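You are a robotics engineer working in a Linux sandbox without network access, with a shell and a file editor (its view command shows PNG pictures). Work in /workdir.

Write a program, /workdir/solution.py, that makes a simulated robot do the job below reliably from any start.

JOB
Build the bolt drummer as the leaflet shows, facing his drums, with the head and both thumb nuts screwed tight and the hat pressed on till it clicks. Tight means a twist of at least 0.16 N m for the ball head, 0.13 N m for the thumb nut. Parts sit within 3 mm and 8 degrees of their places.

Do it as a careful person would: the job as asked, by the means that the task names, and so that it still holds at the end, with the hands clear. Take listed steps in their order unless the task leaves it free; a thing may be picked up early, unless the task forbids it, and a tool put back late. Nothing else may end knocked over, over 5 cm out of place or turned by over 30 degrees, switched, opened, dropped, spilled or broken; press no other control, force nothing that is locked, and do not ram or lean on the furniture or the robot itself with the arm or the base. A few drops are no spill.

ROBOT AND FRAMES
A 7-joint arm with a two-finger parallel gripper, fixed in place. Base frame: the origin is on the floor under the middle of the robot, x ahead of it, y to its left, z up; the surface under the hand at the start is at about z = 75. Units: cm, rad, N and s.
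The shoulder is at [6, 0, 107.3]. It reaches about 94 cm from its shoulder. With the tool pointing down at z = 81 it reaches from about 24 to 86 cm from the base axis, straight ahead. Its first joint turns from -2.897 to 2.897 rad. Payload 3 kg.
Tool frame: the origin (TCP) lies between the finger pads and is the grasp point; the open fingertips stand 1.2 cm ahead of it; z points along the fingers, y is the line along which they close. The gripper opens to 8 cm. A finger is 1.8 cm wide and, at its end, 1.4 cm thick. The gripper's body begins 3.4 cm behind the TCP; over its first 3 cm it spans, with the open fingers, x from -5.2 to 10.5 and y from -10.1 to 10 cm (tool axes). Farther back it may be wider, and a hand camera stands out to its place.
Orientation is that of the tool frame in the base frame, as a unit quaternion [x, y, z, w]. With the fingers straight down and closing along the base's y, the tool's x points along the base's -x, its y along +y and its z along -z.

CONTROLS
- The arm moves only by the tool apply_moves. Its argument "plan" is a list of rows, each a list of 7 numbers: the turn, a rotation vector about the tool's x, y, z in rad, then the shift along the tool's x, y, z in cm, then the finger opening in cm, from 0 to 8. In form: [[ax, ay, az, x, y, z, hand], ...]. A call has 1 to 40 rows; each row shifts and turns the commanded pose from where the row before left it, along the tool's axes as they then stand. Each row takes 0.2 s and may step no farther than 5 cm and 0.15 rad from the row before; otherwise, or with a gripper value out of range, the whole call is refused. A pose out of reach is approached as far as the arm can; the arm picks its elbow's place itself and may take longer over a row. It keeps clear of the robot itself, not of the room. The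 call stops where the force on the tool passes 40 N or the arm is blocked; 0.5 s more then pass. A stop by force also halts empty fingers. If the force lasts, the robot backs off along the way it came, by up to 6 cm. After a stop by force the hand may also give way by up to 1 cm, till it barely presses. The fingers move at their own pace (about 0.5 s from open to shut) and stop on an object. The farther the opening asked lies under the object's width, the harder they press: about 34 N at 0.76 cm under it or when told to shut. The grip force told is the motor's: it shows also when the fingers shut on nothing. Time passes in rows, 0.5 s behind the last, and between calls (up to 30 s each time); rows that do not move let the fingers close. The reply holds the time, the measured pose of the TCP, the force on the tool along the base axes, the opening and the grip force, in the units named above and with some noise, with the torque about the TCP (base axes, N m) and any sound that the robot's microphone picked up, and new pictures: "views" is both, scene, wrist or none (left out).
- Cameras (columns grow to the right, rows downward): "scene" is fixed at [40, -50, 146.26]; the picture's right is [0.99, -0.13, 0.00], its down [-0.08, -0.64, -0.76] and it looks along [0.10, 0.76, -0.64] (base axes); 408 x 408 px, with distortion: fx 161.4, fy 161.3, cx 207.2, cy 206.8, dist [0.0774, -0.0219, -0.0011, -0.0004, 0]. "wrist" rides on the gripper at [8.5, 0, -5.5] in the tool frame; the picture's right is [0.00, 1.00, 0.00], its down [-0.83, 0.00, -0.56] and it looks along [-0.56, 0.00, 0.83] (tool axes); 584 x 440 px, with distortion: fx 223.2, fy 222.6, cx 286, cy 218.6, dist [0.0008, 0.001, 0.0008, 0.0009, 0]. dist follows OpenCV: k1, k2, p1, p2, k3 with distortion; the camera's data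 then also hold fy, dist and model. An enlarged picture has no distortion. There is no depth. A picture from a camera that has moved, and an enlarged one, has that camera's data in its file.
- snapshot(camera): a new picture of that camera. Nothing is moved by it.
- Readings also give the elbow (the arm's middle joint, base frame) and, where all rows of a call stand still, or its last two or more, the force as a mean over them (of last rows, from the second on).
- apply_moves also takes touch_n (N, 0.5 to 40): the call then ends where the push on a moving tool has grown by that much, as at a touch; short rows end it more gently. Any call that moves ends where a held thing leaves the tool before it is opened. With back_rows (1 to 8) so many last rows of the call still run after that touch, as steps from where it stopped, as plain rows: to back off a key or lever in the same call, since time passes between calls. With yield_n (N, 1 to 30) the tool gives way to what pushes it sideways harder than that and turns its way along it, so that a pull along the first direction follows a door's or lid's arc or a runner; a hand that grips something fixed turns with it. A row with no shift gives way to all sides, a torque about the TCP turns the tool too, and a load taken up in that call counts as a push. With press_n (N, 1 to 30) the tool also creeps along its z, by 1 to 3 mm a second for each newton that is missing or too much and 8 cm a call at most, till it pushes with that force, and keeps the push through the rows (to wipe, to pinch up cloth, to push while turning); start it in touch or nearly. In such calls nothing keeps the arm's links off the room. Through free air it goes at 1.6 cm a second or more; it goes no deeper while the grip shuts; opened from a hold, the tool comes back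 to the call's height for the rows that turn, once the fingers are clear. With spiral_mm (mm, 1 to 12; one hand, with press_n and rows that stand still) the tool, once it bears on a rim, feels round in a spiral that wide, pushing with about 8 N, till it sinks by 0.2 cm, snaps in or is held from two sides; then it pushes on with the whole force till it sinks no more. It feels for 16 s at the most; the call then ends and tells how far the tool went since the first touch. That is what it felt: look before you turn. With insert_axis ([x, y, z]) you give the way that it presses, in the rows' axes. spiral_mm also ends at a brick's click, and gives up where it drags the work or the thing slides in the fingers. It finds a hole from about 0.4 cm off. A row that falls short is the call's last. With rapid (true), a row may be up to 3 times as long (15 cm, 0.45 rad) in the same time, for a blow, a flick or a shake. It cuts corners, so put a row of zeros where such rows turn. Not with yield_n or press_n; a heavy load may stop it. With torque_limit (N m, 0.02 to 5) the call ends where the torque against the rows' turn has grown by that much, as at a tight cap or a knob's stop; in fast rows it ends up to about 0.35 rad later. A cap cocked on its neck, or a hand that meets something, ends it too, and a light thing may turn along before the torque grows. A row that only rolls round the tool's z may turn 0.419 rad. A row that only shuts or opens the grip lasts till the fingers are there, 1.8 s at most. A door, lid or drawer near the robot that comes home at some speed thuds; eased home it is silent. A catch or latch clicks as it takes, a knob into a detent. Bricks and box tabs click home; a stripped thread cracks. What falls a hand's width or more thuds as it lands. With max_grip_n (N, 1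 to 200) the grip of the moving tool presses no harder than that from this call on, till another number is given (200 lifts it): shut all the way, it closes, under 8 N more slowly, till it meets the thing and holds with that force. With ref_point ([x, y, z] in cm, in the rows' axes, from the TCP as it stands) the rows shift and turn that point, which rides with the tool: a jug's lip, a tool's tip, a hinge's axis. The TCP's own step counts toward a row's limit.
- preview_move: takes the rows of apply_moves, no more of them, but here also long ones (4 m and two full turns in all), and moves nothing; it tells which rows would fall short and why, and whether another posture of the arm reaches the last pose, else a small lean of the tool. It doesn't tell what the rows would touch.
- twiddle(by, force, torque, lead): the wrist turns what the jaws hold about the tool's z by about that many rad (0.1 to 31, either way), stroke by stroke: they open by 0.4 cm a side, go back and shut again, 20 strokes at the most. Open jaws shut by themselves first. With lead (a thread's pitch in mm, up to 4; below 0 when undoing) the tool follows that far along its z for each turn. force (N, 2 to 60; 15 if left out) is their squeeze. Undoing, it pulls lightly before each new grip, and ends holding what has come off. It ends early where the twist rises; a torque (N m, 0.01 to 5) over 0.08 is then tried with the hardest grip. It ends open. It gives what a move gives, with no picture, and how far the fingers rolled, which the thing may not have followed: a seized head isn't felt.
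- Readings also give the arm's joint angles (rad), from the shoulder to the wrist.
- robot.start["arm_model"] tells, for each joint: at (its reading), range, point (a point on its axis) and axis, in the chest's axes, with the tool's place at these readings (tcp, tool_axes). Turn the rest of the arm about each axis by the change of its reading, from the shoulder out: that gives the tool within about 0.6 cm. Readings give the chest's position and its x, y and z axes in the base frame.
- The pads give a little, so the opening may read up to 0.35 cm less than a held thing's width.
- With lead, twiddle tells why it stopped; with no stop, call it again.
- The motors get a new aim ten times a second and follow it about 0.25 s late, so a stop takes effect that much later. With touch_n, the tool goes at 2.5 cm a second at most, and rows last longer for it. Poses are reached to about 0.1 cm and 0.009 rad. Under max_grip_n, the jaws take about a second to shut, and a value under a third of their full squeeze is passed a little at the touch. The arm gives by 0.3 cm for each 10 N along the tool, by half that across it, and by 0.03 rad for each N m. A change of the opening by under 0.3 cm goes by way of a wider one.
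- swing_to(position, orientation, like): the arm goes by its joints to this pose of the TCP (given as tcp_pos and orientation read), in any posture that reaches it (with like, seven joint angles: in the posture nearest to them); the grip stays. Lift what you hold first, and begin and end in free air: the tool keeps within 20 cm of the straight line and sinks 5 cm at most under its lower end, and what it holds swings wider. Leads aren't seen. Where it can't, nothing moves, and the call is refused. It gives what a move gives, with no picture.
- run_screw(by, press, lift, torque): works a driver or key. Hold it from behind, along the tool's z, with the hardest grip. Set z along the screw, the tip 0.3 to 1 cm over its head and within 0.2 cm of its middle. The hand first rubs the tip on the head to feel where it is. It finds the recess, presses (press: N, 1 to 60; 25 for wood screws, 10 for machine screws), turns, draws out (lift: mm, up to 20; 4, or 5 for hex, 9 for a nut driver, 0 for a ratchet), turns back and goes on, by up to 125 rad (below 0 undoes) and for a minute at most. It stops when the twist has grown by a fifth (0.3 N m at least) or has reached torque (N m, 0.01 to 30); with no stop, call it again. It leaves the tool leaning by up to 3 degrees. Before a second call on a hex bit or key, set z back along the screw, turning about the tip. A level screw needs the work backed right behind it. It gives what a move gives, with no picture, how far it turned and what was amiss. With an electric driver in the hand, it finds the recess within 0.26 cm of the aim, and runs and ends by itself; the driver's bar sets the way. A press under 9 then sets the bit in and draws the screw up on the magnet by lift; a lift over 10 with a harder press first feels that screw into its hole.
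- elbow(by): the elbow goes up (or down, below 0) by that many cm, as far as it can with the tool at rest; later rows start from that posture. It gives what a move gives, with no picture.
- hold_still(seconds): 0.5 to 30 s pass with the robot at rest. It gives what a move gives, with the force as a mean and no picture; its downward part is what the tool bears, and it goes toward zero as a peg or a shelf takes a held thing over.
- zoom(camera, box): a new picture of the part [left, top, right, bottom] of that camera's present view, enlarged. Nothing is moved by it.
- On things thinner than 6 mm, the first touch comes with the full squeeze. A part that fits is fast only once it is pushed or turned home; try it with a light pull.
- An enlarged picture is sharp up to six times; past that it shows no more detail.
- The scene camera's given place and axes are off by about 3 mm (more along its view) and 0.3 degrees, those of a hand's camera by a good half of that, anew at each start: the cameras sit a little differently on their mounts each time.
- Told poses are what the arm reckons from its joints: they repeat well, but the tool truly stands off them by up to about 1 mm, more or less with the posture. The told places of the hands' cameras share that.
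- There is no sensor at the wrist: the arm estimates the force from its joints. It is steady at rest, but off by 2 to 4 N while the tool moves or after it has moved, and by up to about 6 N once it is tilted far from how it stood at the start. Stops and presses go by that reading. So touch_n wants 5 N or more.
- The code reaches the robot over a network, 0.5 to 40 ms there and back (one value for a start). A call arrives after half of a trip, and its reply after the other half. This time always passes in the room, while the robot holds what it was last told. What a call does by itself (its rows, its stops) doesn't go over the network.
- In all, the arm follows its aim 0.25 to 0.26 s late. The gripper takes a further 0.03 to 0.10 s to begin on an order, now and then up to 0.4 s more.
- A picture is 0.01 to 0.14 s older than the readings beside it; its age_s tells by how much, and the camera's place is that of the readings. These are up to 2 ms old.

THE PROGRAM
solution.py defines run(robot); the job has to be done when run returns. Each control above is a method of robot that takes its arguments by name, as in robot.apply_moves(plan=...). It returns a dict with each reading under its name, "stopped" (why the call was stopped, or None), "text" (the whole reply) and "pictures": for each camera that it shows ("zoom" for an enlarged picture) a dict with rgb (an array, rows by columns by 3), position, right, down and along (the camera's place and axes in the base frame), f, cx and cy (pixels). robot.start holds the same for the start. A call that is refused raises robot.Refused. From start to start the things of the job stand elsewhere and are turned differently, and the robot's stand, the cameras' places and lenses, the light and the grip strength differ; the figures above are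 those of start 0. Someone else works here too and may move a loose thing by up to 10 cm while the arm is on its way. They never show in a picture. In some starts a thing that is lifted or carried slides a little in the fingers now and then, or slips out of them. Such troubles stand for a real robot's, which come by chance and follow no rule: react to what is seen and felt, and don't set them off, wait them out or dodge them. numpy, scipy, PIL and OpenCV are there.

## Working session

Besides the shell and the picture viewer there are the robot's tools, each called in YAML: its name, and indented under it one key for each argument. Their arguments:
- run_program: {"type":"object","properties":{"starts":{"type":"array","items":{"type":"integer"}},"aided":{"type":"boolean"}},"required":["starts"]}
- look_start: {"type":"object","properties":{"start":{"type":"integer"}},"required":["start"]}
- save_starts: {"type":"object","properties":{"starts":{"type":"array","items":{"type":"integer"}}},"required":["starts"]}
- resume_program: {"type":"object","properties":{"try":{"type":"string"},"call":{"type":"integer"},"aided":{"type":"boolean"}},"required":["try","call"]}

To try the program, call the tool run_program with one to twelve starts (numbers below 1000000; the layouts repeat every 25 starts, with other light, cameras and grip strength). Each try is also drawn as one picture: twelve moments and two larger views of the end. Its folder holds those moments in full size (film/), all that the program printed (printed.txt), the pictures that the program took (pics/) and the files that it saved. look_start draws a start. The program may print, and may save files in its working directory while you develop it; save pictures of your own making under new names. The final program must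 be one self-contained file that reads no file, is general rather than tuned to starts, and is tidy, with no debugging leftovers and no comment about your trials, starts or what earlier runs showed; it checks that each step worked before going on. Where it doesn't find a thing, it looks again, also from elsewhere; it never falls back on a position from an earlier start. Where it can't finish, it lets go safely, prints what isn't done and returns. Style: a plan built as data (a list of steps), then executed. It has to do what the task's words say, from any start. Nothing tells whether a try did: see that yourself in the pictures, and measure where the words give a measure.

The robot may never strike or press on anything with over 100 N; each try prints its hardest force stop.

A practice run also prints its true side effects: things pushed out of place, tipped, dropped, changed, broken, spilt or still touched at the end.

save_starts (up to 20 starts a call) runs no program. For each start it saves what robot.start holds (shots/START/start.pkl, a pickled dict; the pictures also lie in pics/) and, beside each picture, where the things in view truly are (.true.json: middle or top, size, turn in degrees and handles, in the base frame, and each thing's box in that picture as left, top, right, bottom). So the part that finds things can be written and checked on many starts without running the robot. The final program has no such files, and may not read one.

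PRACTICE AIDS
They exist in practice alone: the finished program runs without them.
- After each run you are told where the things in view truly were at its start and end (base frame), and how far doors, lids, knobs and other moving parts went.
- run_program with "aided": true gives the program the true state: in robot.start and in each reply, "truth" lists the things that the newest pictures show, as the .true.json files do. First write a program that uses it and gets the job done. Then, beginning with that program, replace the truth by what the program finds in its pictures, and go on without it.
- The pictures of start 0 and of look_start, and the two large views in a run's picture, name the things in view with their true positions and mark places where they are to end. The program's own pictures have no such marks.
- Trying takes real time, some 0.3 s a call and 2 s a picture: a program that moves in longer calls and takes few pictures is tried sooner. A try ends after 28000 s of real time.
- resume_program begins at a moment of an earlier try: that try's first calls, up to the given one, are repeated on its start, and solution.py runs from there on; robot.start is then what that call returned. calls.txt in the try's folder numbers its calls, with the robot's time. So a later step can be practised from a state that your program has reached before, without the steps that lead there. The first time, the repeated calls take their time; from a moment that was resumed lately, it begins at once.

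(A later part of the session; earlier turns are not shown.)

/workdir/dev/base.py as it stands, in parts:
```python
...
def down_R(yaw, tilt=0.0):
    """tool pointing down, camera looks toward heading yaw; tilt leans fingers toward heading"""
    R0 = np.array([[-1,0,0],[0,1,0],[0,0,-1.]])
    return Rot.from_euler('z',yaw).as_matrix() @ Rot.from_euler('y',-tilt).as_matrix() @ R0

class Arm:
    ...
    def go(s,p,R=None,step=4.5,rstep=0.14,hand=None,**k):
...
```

```bash
cd /workdir; ls runs/004_start0 runs/004_start0/*/; cat runs/004_start0/calls.txt
```

```text
runs/004_start0:
calls.txt
film
film.png
pics
printed.txt
solution.py

runs/004_start0/film/:
00_0s.png
01_0s.png
02_0s.png
03_2s.png
04_2s.png
05_2s.png
06_2s.png
07_2s.png
08_2s.png
09_7s.png
10_7s.png
11_7s.png

runs/004_start0/pics/:
000_scene.json
000_scene.png
000_wrist.json
000_wrist.png
001_scene.json
001_scene.png
001_wrist.json
001_wrist.png
002_zoom.json
002_zoom.png
003_wrist.json
003_wrist.png
004_zoom.json
004_zoom.png
005_zoom.json
005_zoom.png
006_zoom.json
006_zoom.png
007_zoom.json
007_zoom.png
008_wrist.json
008_wrist.png
1 2.0 s apply_moves
2 2.0 s zoom
3 4.2 s apply_moves
4 4.2 s zoom
5 4.3 s zoom
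6 4.3 s zoom
7 4.3 s zoom
8 6.5 s apply_moves
```

View /workdir/runs/004_start0/film.png

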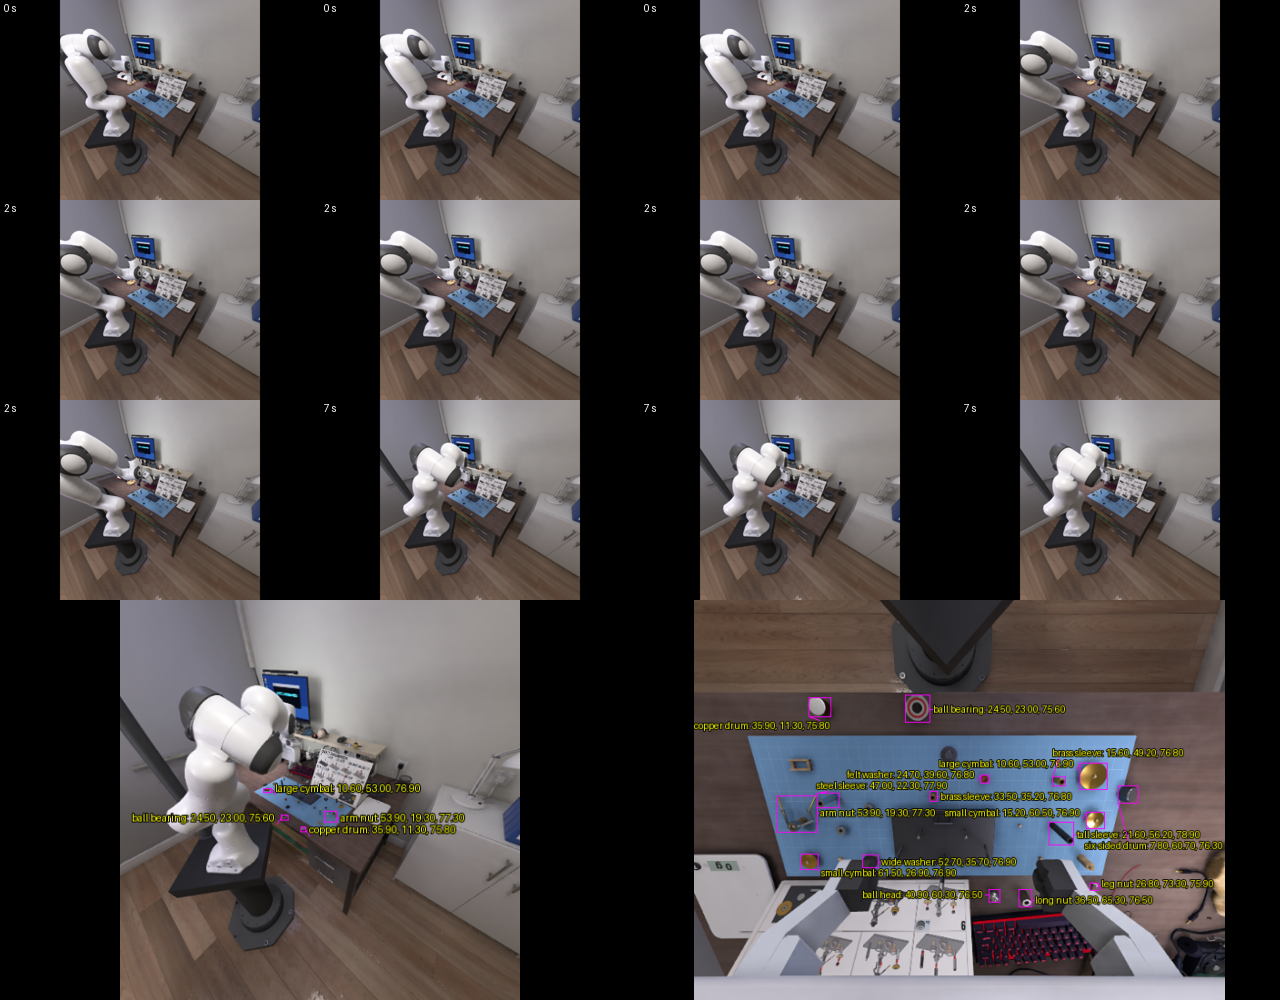

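```bash
cd /workdir; python3 -c "
import cv2,numpy as np
d='runs/004_start0/pics/'
ims=[cv2.imread(d+n+'.png')[::-1,::-1][:440] for n in ['001_wrist','002_zoom','003_wrist','008_wrist']]
cv2.imwrite('dev/v.png',np.vstack([np.hstack(ims[:2]),np.hstack(ims[2:])]))
ims=[cv2.imread(d+n+'_zoom.png')[::-1,::-1][:440] for n in ['007','006','005','004']]
cv2.imwrite('dev/v2.png',np.vstack([np.hstack(ims[:2]),np.hstack(ims[2:])]))
"
```

```text
(no output)
```

View /workdir/dev/v.png

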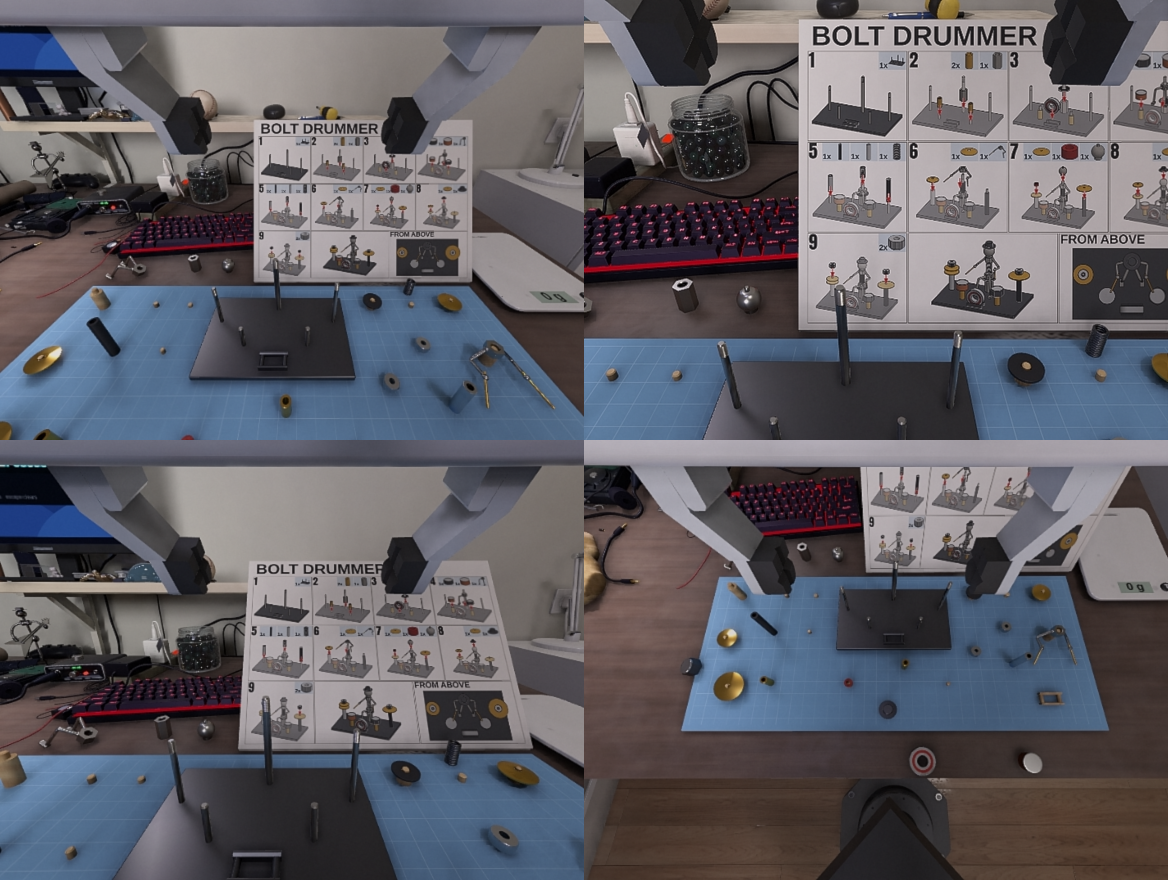

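View /workdir/dev/v2.png

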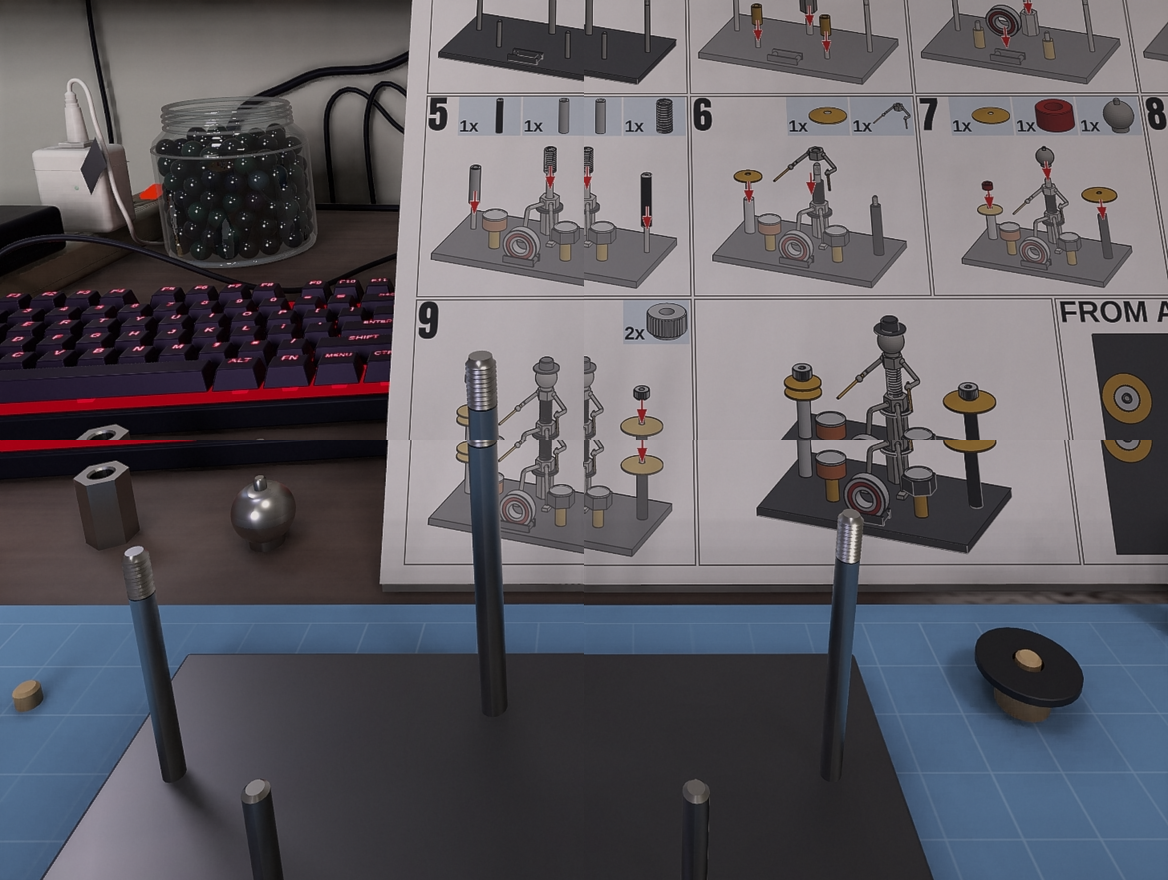

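```bash
cd /workdir; cat >> dev/base.py <<'EOF'

def cam_pose(pic):
    return np.array(pic['position'],float), np.array([pic['right'],pic['down'],pic['along']],float)
def project(pic,P):
    c,M=cam_pose(pic); q=(np.asarray(P,float)-c)@M.T
    return np.stack([pic['f']*q[...,0]/q[...,2]+pic['cx'], pic.get('fy',pic['f'])*q[...,1]/q[...,2]+pic['cy']],-1)
def zoom_at(robot,pic,P,w):
    x,y=project(pic,P); h=w*440/584
    x=np.clip(x,w/2,584-w/2); y=np.clip(y,h/2,440-h/2)
    return robot.zoom(camera='wrist',box=[float(x-w/2),float(y-h/2),float(x+w/2),float(y+h/2)])
EOF
cat dev/base.py > solution.py; cat >> solution.py <<'EOF'
def run(robot):
    a=Arm(robot)
    yaw=np.radians(-45); u=np.array([np.cos(yaw),np.sin(yaw),0]); v=np.array([-np.sin(yaw),np.cos(yaw),0]); z=np.array([0,0,1.])
    h=yaw+np.pi/2
    a.go(0*u+48*v+105*z, down_R(h,0.45))
    r=a.go(12*u+60*v+101*z, down_R(h,0.75),views='wrist'); print(r['text'])
    for y in (90,160,230):
      for x in (140,220,300,380):
        r=robot.zoom(camera='wrist',box=[x,y,x+98,y+74])
EOF
```

```text
(no output)
```

run_program:
  starts: [0]

```text
start 0: the program ran to its end; ended at 4 s after 14 calls; force stops 0; side effects: none; picture: runs/005_start0/film.png
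truly, at the start (base frame, cm): long nut middle [36.5, 65.3, 76.5], turned 12.0 degrees; wide washer middle [52.7, 35.7, 76.9], turned -45.0 degrees; leg nut middle [26.8, 73.3, 75.9], turned -142.0 degrees; coil spring middle [59.7, 32.7, 77.1], turned 103.0 degrees; arm nut middle [53.9, 19.3, 77.3], turned -45.0 degrees; small cymbal middle [15.2, 60.5, 76.9], turned -45.0 degrees; felt washer middle [24.7, 39.6, 76.8], turned -45.0 degrees; small cymbal middle [61.5, 26.9, 76.9], turned -45.0 degrees; tall sleeve middle [21.6, 56.2, 78.9], turned -45.0 degrees; large cymbal middle [10.6, 53.0, 76.9], turned -45.0 degrees; brass sleeve middle [33.5, 35.2, 76.8], turned -61.0 degrees; brass sleeve middle [15.6, 49.2, 76.8], turned -109.0 degrees; copper drum middle [35.9, 11.3, 75.8], turned -153.0 degrees; six-sided drum middle [7.8, 60.7, 76.3], turned -6.0 degrees; ball bearing middle [24.5, 23.0, 75.6], turned 133.0 degrees; ball head middle [40.9, 60.3, 76.5], turned -173.0 degrees
truly, at the end (base frame, cm): long nut middle [36.5, 65.3, 76.5], turned 12.0 degrees; wide washer middle [52.7, 35.7, 76.9], turned -45.0 degrees; coil spring middle [59.7, 32.7, 77.1], turned 103.0 degrees; arm nut middle [53.9, 19.3, 77.3], turned -45.0 degrees; small cymbal middle [61.5, 26.9, 76.9], turned -45.0 degrees; large cymbal middle [10.6, 53.0, 76.9], turned -45.0 degrees; copper drum middle [35.9, 11.3, 75.8], turned -153.0 degrees; ball bearing middle [24.5, 23.0, 75.6], turned 133.0 degrees; ball head middle [40.9, 60.3, 76.5], turned -173.0 degrees; drummer leaflet middle [63.5, 46.4, 88.3], turned -45.0 degrees; steel plinth middle [38.5, 42.8, 81.1], turned -45.0 degrees; blue project board middle [35.0, 39.2, 77.3], turned -45.0 degrees; function key middle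 [45.1, 66.7, 77.5], slid to -0.0 (shut 0.0, open 0.4); kitchen scale middle [80.6, 21.2, 75.9], turned -45.0 degrees; slash key middle [46.1, 68.4, 77.5], slid to -0.0 (shut 0.0, open 0.4); right alt key middle [43.2, 68.2, 77.5], slid to -0.0 (shut 0.0, open 0.4)
truly, parts that move: function key slides from 0 (shut) to 4 (open) mm: -0 at the start, -0 to -0 on the way, -0 at the end; slash key slides from 0 (shut) to 4 (open) mm: -0 at the start, -0 to -0 on the way, -0 at the end; right alt key slides from 0 (shut) to 4 (open) mm: -0 at the start, -0 to -0 on the way, -0 at the end
clock: 4.1
tcp_pos: [50.89, 33.99, 101.0]
orientation: [-0.356, 0.86, 0.139, 0.339]
ft_force: [0.4, 0.5, 1.2]
ft_torque: [-0.35, 0.09, -0.01]
grip_width: 7.99
gripper_force: 0.2
joint angles: [2.332, -0.138, -1.714, 2.576, -0.072, -0.192, -0.147]
elbow: [15.7, 1.61, 138.37]
joints allow a turn about the tool's z of: [4.887, -5.061]
chest position: [-0.01, -0.01, 107.29]
chest axes: [[1.0, 0.0, 0.0001], [0.0, 1.0, 0.0], [-0.0001, 0.0, 1.0]]
```

```bash
cd /workdir; cat > dev/mont.py <<'EOF'
import sys,cv2,numpy as np,glob
def mont(files,cols,out,flip=False,scale=1.0,label=True):
    ims=[]
    for f in files:
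        im=cv2.imread(f)
        if flip: im=im[::-1,::-1]
        im=cv2.resize(im,(int(584*scale),int(440*scale)),interpolation=cv2.INTER_AREA)
        if label: cv2.putText(im,f.split('/')[-1][:-4],(3,14),0,0.5,(0,255,255),1)
        ims.append(im)
    while len(ims)%cols: ims.append(np.zeros_like(ims[0]))
    cv2.imwrite(out,np.vstack([np.hstack(ims[i:i+cols]) for i in range(0,len(ims),cols)]))
if __name__=='__main__':
    # run, comma list or a-b, cols, flip, scale
    run=sys.argv[1]; d=glob.glob(f'/workdir/runs/{run}*/pics')[0]
    ids=[]
    for t in sys.argv[2].split(','):
        if '-' in t:
            a,b=map(int,t.split('-')); ids+=list(range(a,b+1)) if a<=b else list(range(a,b-1,-1))
        else: ids.append(int(t))
    fs=[]
    for i in ids: fs+=[f for f in sorted(glob.glob(f'{d}/{i:03d}_*.png')) if 'scene' not in f]
    mont(fs,int(sys.argv[3]),sys.argv[6] if len(sys.argv)>6 else '/workdir/dev/v.png',int(sys.argv[4]),float(sys.argv[5]))
EOF
ls runs/005_start0/pics | head -8; python3 dev/mont.py 005 1 1 1 2
```

```text
000_scene.json
000_scene.png
000_wrist.json
000_wrist.png
002_wrist.json
002_wrist.png
003_zoom.json
003_zoom.pngTraceback (most recent call last):
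  File "/workdir/dev/mont.py", line 22, in <module>
    mont(fs,int(sys.argv[3]),sys.argv[6] if len(sys.argv)>6 else '/workdir/dev/v.png',int(sys.argv[4]),float(sys.argv[5]))
    ~~~~^^^^^^^^^^^^^^^^^^^^^^^^^^^^^^^^^^^^^^^^^^^^^^^^^^^^^^^^^^^^^^^^^^^^^^^^^^^^^^^^^^^^^^^^^^^^^^^^^^^^^^^^^^^^^^^^^^
  File "/workdir/dev/mont.py", line 11, in mont
    cv2.imwrite(out,np.vstack([np.hstack(ims[i:i+cols]) for i in range(0,len(ims),cols)]))
                    ~~~~~~~~~^^^^^^^^^^^^^^^^^^^^^^^^^^^^^^^^^^^^^^^^^^^^^^^^^^^^^^^^^^^^
    return _nx.concatenate(arrs, 0, dtype=dtype, casting=casting)
           ~~~~~~~~~~~~~~~^^^^^^^^^^^^^^^^^^^^^^^^^^^^^^^^^^^^^^^
ValueError: need at least one array to concatenate
```

```bash
cd /workdir; python3 dev/mont.py 005 2 1 1 2; python3 dev/mont.py 005 14-3 4 1 0.85 dev/v2.png
```

```text
(no output)
```

View /workdir/dev/v2.png

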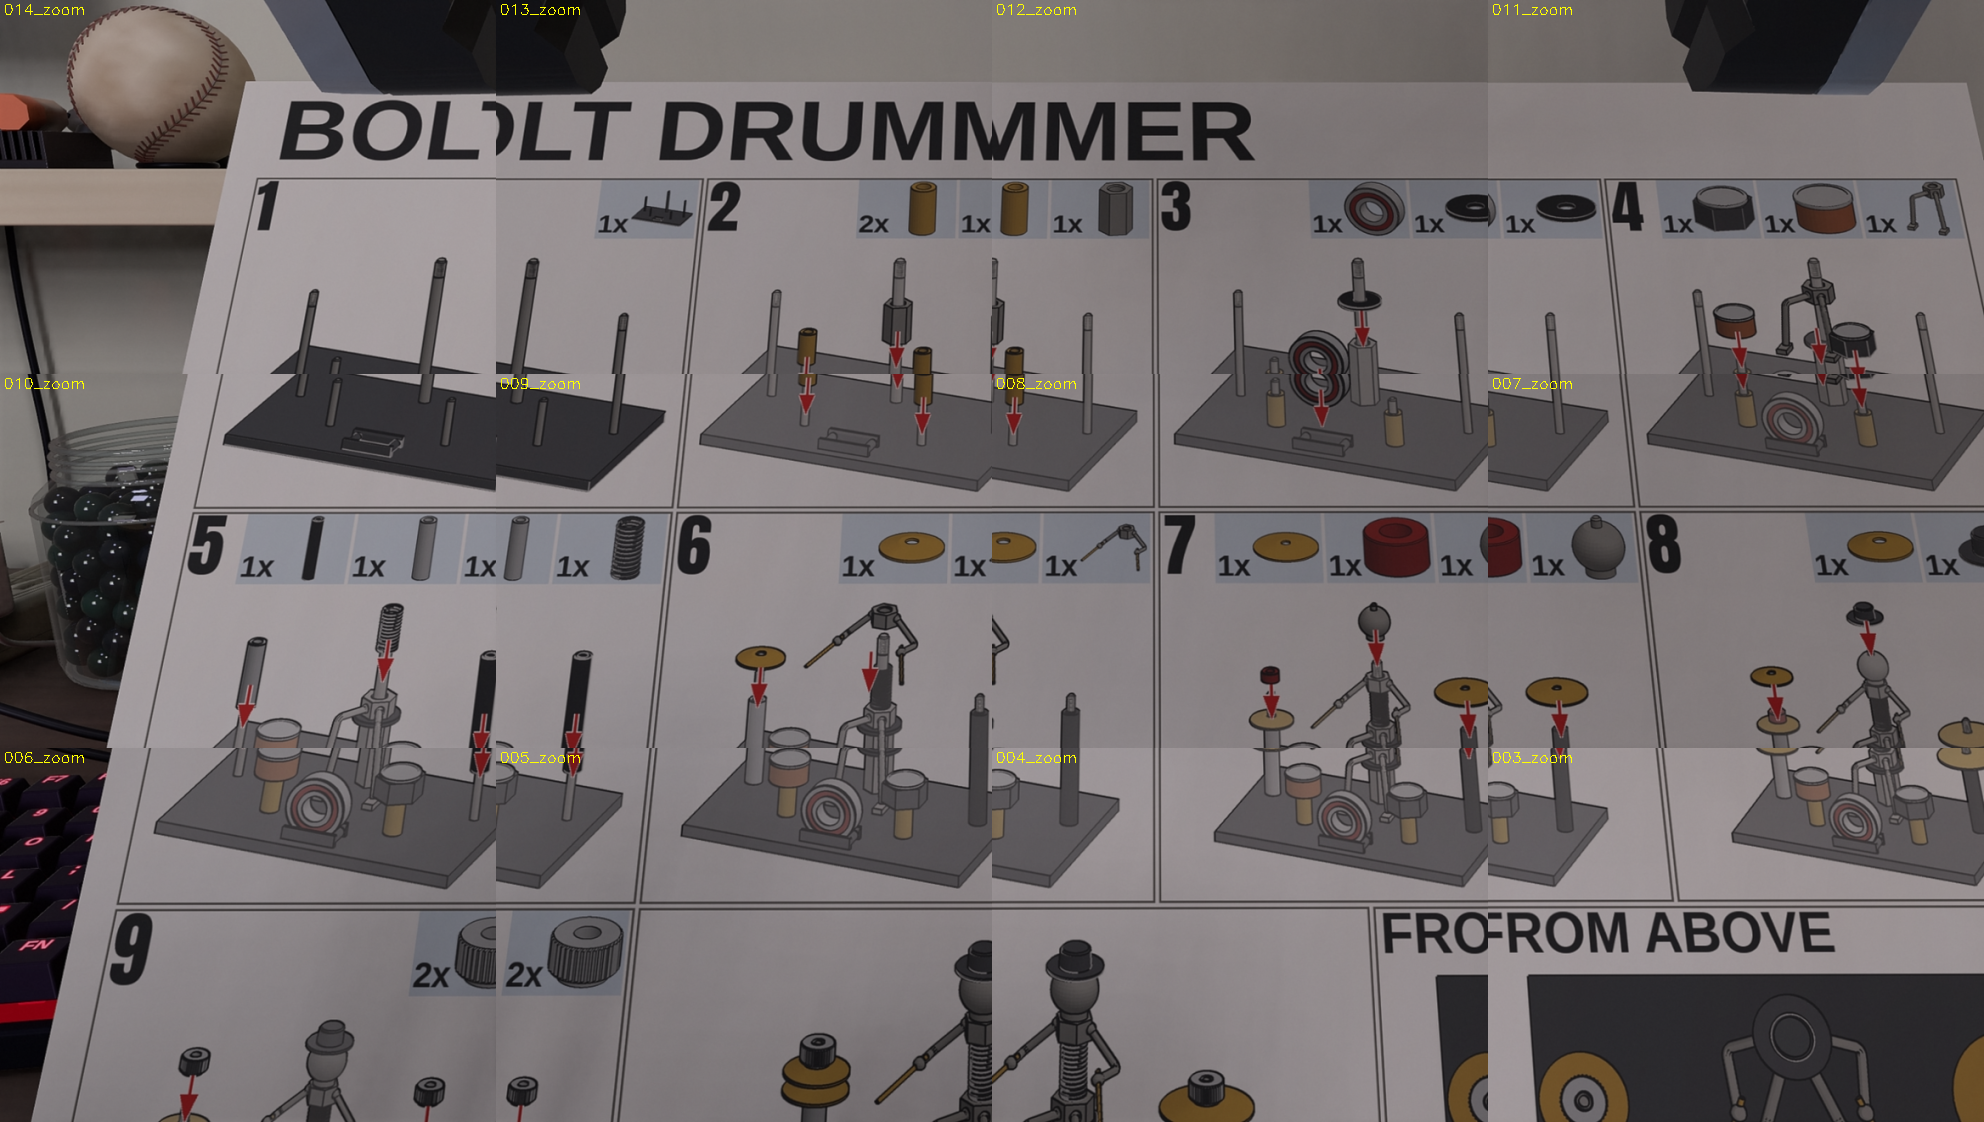

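```bash
cd /workdir
cat dev/base.py > solution.py; cat >> solution.py <<'EOF'
HOME={'large cymbal':(-27,-7.5),'felt washer':(-7.5,-7),'tall sleeve':(-21.5,2.5),'wide washer':(15,10),'steel sleeve':(20.5,-3.5)}
def run(robot):
    a=Arm(robot)
    things=[]
    def note(r):
        for t in r.get('truth') or []:
            if not any(t['name']==o['name'] and t['centre']==o['centre'] for o in things): things.append(t)
    note(robot.start)
    t=[t for t in things if t['name'] in HOME][0]
    yaw=np.radians(t['yaw']); u=np.array([np.cos(yaw),np.sin(yaw),0]); v=np.array([-np.sin(yaw),np.cos(yaw),0]); z=np.array([0,0,1.])
    O=np.array([*t['centre'][:2],0])-HOME[t['name']][0]*u-HOME[t['name']][1]*v
    h=yaw+np.pi/2
    a.go(a.p*[1,1,0]+z*108)
    log=[]
    for su in (-22,0,22):
        r=a.go(O+su*u-4*v+103*z, down_R(h,0),views='wrist'); note(r); pic=r['pictures']['wrist']
        if np.linalg.norm(np.array(r['tcp_pos'])-a.p)>0.5: print('short',r['tcp_pos'],a.p)
        log.append(pic)
        for box in ([110,0,292,137],[292,0,474,137],[120,110,292,240],[292,110,464,240],[190,200,394,330]):
            r=robot.zoom(camera='wrist',box=box); note(r); log.append(r['pictures']['zoom'])
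    json.dump(dict(O=O.tolist(),yaw=yaw,things=things),open('survey.json','w'))
    print(len(things))
EOF
```

```text
(no output)
```

run_program:
  starts: [0,3]
  aided: true

```text
start 0: the program ran to its end; ended at 6 s after 19 calls; force stops 0; side effects: none; picture: runs/006_start0/film.png
truly, at the start (base frame, cm): long nut middle [36.5, 65.3, 76.5], turned 12.0 degrees; wide washer middle [52.7, 35.7, 76.9], turned -45.0 degrees; leg nut middle [26.8, 73.3, 75.9], turned -142.0 degrees; coil spring middle [59.7, 32.7, 77.1], turned 103.0 degrees; arm nut middle [53.9, 19.3, 77.3], turned -45.0 degrees; small cymbal middle [15.2, 60.5, 76.9], turned -45.0 degrees; felt washer middle [24.7, 39.6, 76.8], turned -45.0 degrees; small cymbal middle [61.5, 26.9, 76.9], turned -45.0 degrees; tall sleeve middle [21.6, 56.2, 78.9], turned -45.0 degrees; large cymbal middle [10.6, 53.0, 76.9], turned -45.0 degrees; brass sleeve middle [33.5, 35.2, 76.8], turned -61.0 degrees; brass sleeve middle [15.6, 49.2, 76.8], turned -109.0 degrees; copper drum middle [35.9, 11.3, 75.8], turned -153.0 degrees; six-sided drum middle [7.8, 60.7, 76.3], turned -6.0 degrees; ball bearing middle [24.5, 23.0, 75.6], turned 133.0 degrees; ball head middle [40.9, 60.3, 76.5], turned -173.0 degrees
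truly, at the end (base frame, cm): long nut middle [36.5, 65.3, 76.5], turned 12.0 degrees; wide washer middle [52.7, 35.7, 76.9], turned -45.0 degrees; leg nut middle [26.8, 73.3, 75.9], turned -142.0 degrees; coil spring middle [59.7, 32.7, 77.1], turned 103.0 degrees; arm nut middle [53.9, 19.3, 77.3], turned -45.0 degrees; steel sleeve middle [47.0, 22.3, 77.9], turned -45.0 degrees; felt washer middle [24.7, 39.6, 76.8], turned -45.0 degrees; small cymbal middle [61.5, 26.9, 76.9], turned -45.0 degrees; tall sleeve middle [21.6, 56.2, 78.9], turned -45.0 degrees; large cymbal middle [10.6, 53.0, 76.9], turned -45.0 degrees; brass sleeve middle [33.5, 35.2, 76.8], turned -61.0 degrees; copper drum middle [35.9, 11.3, 75.8], turned -153.0 degrees; ball bearing middle [24.5, 23.0, 75.6], turned 133.0 degrees; ball head middle [40.9, 60.3, 76.5], turned -173.0 degrees; steel hat middle [26.3, 32.1, 76.2], turned 31.0 degrees; thumb nut middle [44.0, 28.3, 76.1], turned -145.0 degrees
19

start 3: the program ran to its end; ended at 10 s after 19 calls; force stops 0; side effects: none; picture: runs/006_start3/film.png
truly, at the start (base frame, cm): long nut middle [78.5, 18.1, 77.1], turned 40.0 degrees; wide washer middle [82.5, -12.0, 76.9], turned -90.0 degrees; leg nut middle [87.7, 30.2, 76.1], turned 54.0 degrees; coil spring middle [85.6, -8.1, 77.1], turned 27.0 degrees; arm nut middle [56.6, -14.1, 76.4], turned -43.0 degrees; steel sleeve middle [69.0, -17.5, 77.9], turned -90.0 degrees; small cymbal middle [73.5, 32.0, 76.9], turned -90.0 degrees; felt washer middle [65.5, 10.5, 76.8], turned -90.0 degrees; small cymbal middle [82.5, -24.5, 76.9], turned -90.0 degrees; tall sleeve middle [75.0, 24.5, 78.9], turned -90.0 degrees; large cymbal middle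 [65.0, 30.0, 76.9], turned -90.0 degrees; brass sleeve middle [78.9, 27.4, 76.8], turned -133.0 degrees; brass sleeve middle [59.7, 4.1, 76.8], turned 61.0 degrees; copper drum middle [65.7, -2.6, 76.4], turned 105.0 degrees; six-sided drum middle [57.3, 9.0, 76.2], turned -129.0 degrees; ball bearing middle [58.7, -21.1, 77.6], turned 178.0 degrees
truly, at the end (base frame, cm): long nut middle [78.5, 18.1, 77.1], turned 40.0 degrees; wide washer middle [82.5, -12.0, 76.9], turned -90.0 degrees; leg nut middle [87.7, 30.2, 76.1], turned 54.0 degrees; coil spring middle [85.6, -8.1, 77.1], turned 27.0 degrees; arm nut middle [56.6, -14.1, 76.4], turned -43.0 degrees; steel sleeve middle [69.0, -17.5, 77.9], turned -90.0 degrees; small cymbal middle [73.5, 32.0, 76.9], turned -90.0 degrees; felt washer middle [65.5, 10.5, 76.8], turned -90.0 degrees; small cymbal middle [82.5, -24.5, 76.9], turned -90.0 degrees; tall sleeve middle [75.0, 24.5, 78.9], turned -90.0 degrees; large cymbal middle [65.0, 30.0, 76.9], turned -90.0 degrees; brass sleeve middle [78.9, 27.4, 76.8], turned -133.0 degrees; brass sleeve middle [59.7, 4.1, 76.8], turned 61.0 degrees; copper drum middle [65.7, -2.6, 76.4], turned 105.0 degrees; six-sided drum middle [57.3, 9.0, 76.2], turned -129.0 degrees; ball bearing middle [58.7, -21.1, 77.6], turned 178.0 degrees
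17
```

```bash
cd /workdir; ls runs; ls runs/007*; find . -name survey.json
```

```text
002_start1
004_start0
005_start0
006_start0
006_start3
./runs/006_start0/survey.json
./runs/006_start3/survey.jsonls: cannot access 'runs/007*': No such file or directory
```

```bash
cd /workdir; python3 dev/mont.py 006_start0 2-19 6 1 0.57; head -c 600 runs/006_start3/printed.txt
```

```text
17
```

View /workdir/dev/v.png

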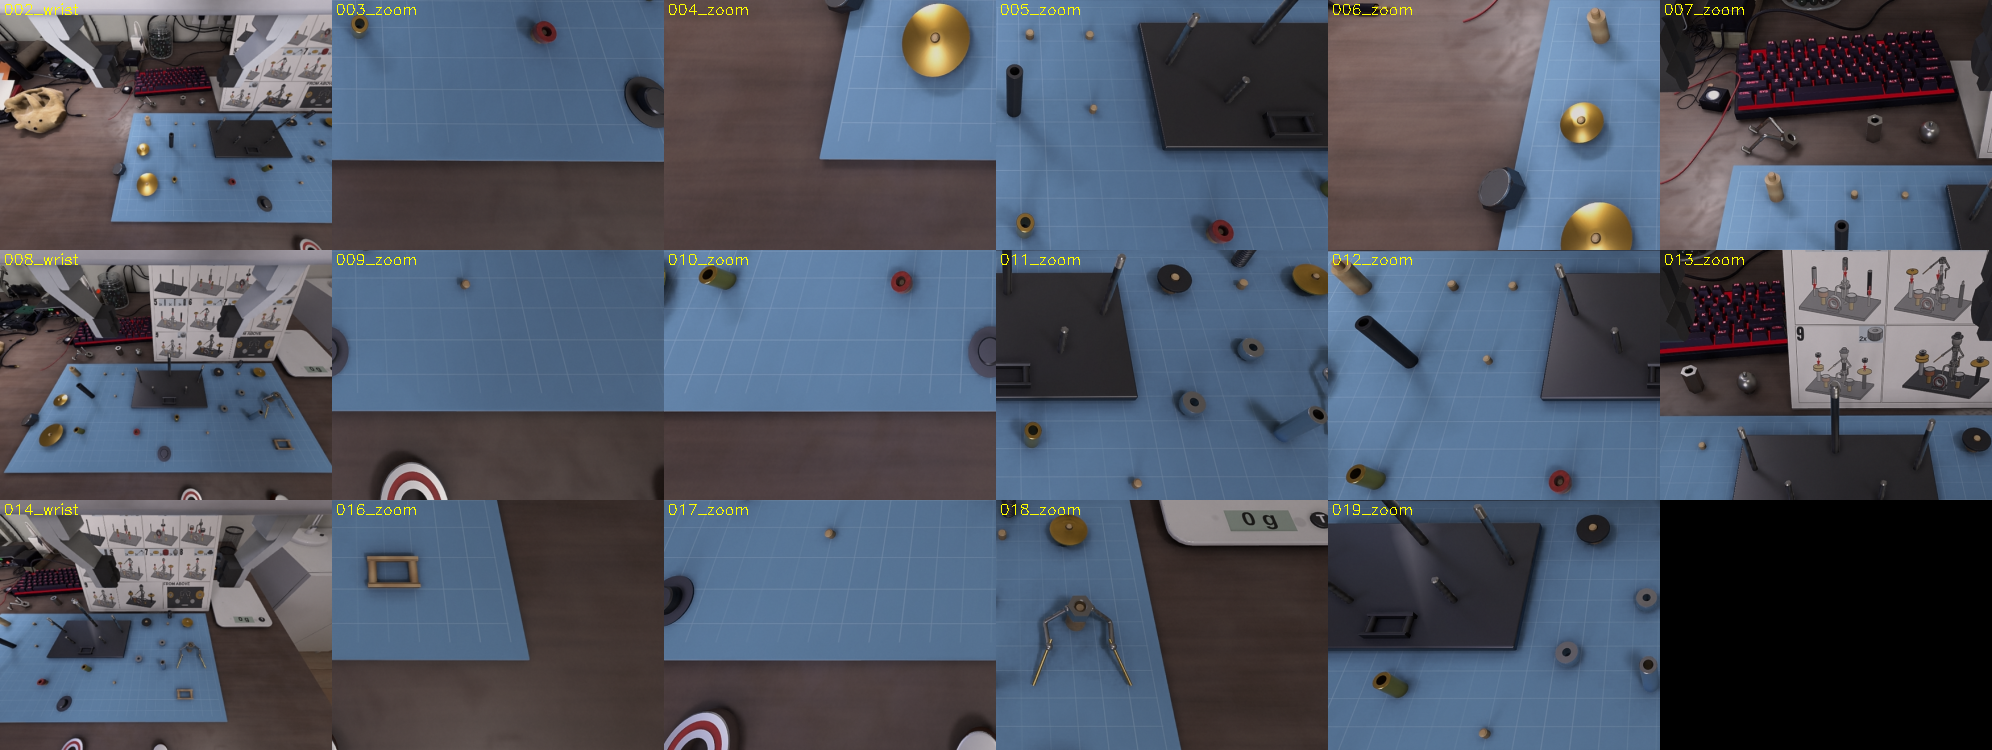

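```bash
cd /workdir; ls runs/006_start0/pics | grep png | tr '\n' ' '; echo; ls runs/006_start3/pics | grep png | tr '\n' ' '; cat runs/006_start0/calls.txt | tr '\n' ';'; cat runs/006_start0/pics/016_zoom.json; python3 -c "
import json
for t in json.load(open('runs/006_start0/survey.json'))['things'][16:]: print(t)"; df -h /workdir /tmp; python3 -m pip list 2>/dev/null | head -80; which gcc cc clang
```

```text
000_scene.png 000_wrist.png 002_wrist.png 003_zoom.png 004_zoom.png 005_zoom.png 006_zoom.png 007_zoom.png 008_wrist.png 009_zoom.png 010_zoom.png 011_zoom.png 012_zoom.png 013_zoom.png 014_wrist.png 016_zoom.png 017_zoom.png 018_zoom.png 019_zoom.png 020_zoom.png 
000_scene.png 000_wrist.png 002_wrist.png 003_zoom.png 004_zoom.png 005_zoom.png 006_zoom.png 007_zoom.png 008_wrist.png 010_zoom.png 011_zoom.png 012_zoom.png 013_zoom.png 014_zoom.png 015_wrist.png 016_zoom.png 017_zoom.png 018_zoom.png 019_zoom.png 020_zoom.png 1 0.9 s apply_moves;2 2.6 s apply_moves;3 2.7 s zoom;4 2.7 s zoom;5 2.7 s zoom;6 2.7 s zoom;7 2.8 s zoom;8 4.4 s apply_moves;9 4.5 s zoom;10 4.5 s zoom;11 4.5 s zoom;12 4.5 s zoom;13 4.6 s zoom;14 6.2 s apply_moves;15 6.2 s zoom;16 6.3 s zoom;17 6.3 s zoom;18 6.3 s zoom;19 6.3 s zoom;{"position": [41.72, 14.76, 108.57], "right": [-0.7081, 0.7061, 0.0049], "down": [0.5857, 0.5835, 0.5627], "along": [0.3944, 0.4013, -0.8267], "f": 715.1, "cx": 564.7, "cy": 703.9, "age_s": 0.045}{'name': 'steel sleeve', 'centre': [47.0, 22.3, 77.9], 'size': [1.2, 1.1, 4.6], 'yaw': -45.0, 'tilt': 0, 'foot_top_z': [75.6, 80.2]}
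{'name': 'steel hat', 'centre': [26.3, 32.1, 76.2], 'size': [3.0, 2.9, 1.2], 'yaw': 31.0, 'tilt': 0, 'foot_top_z': [75.6, 76.7]}
{'name': 'thumb nut', 'centre': [44.0, 28.3, 76.1], 'size': [1.8, 1.8, 1.1], 'yaw': -145.0, 'tilt': 0, 'foot_top_z': [75.6, 76.7]}
Filesystem      Size  Used Avail Use% Mounted on
/dev/vda        252G  1.4G   80G   2% /
/dev/vda        252G  1.4G   80G   2% /which: no gcc in (/usr/local/sbin:/usr/local/bin:/usr/sbin:/usr/bin:/sbin:/bin)
which: no cc in (/usr/local/sbin:/usr/local/bin:/usr/sbin:/usr/bin:/sbin:/bin)
which: no clang in (/usr/local/sbin:/usr/local/bin:/usr/sbin:/usr/bin:/sbin:/bin)
```

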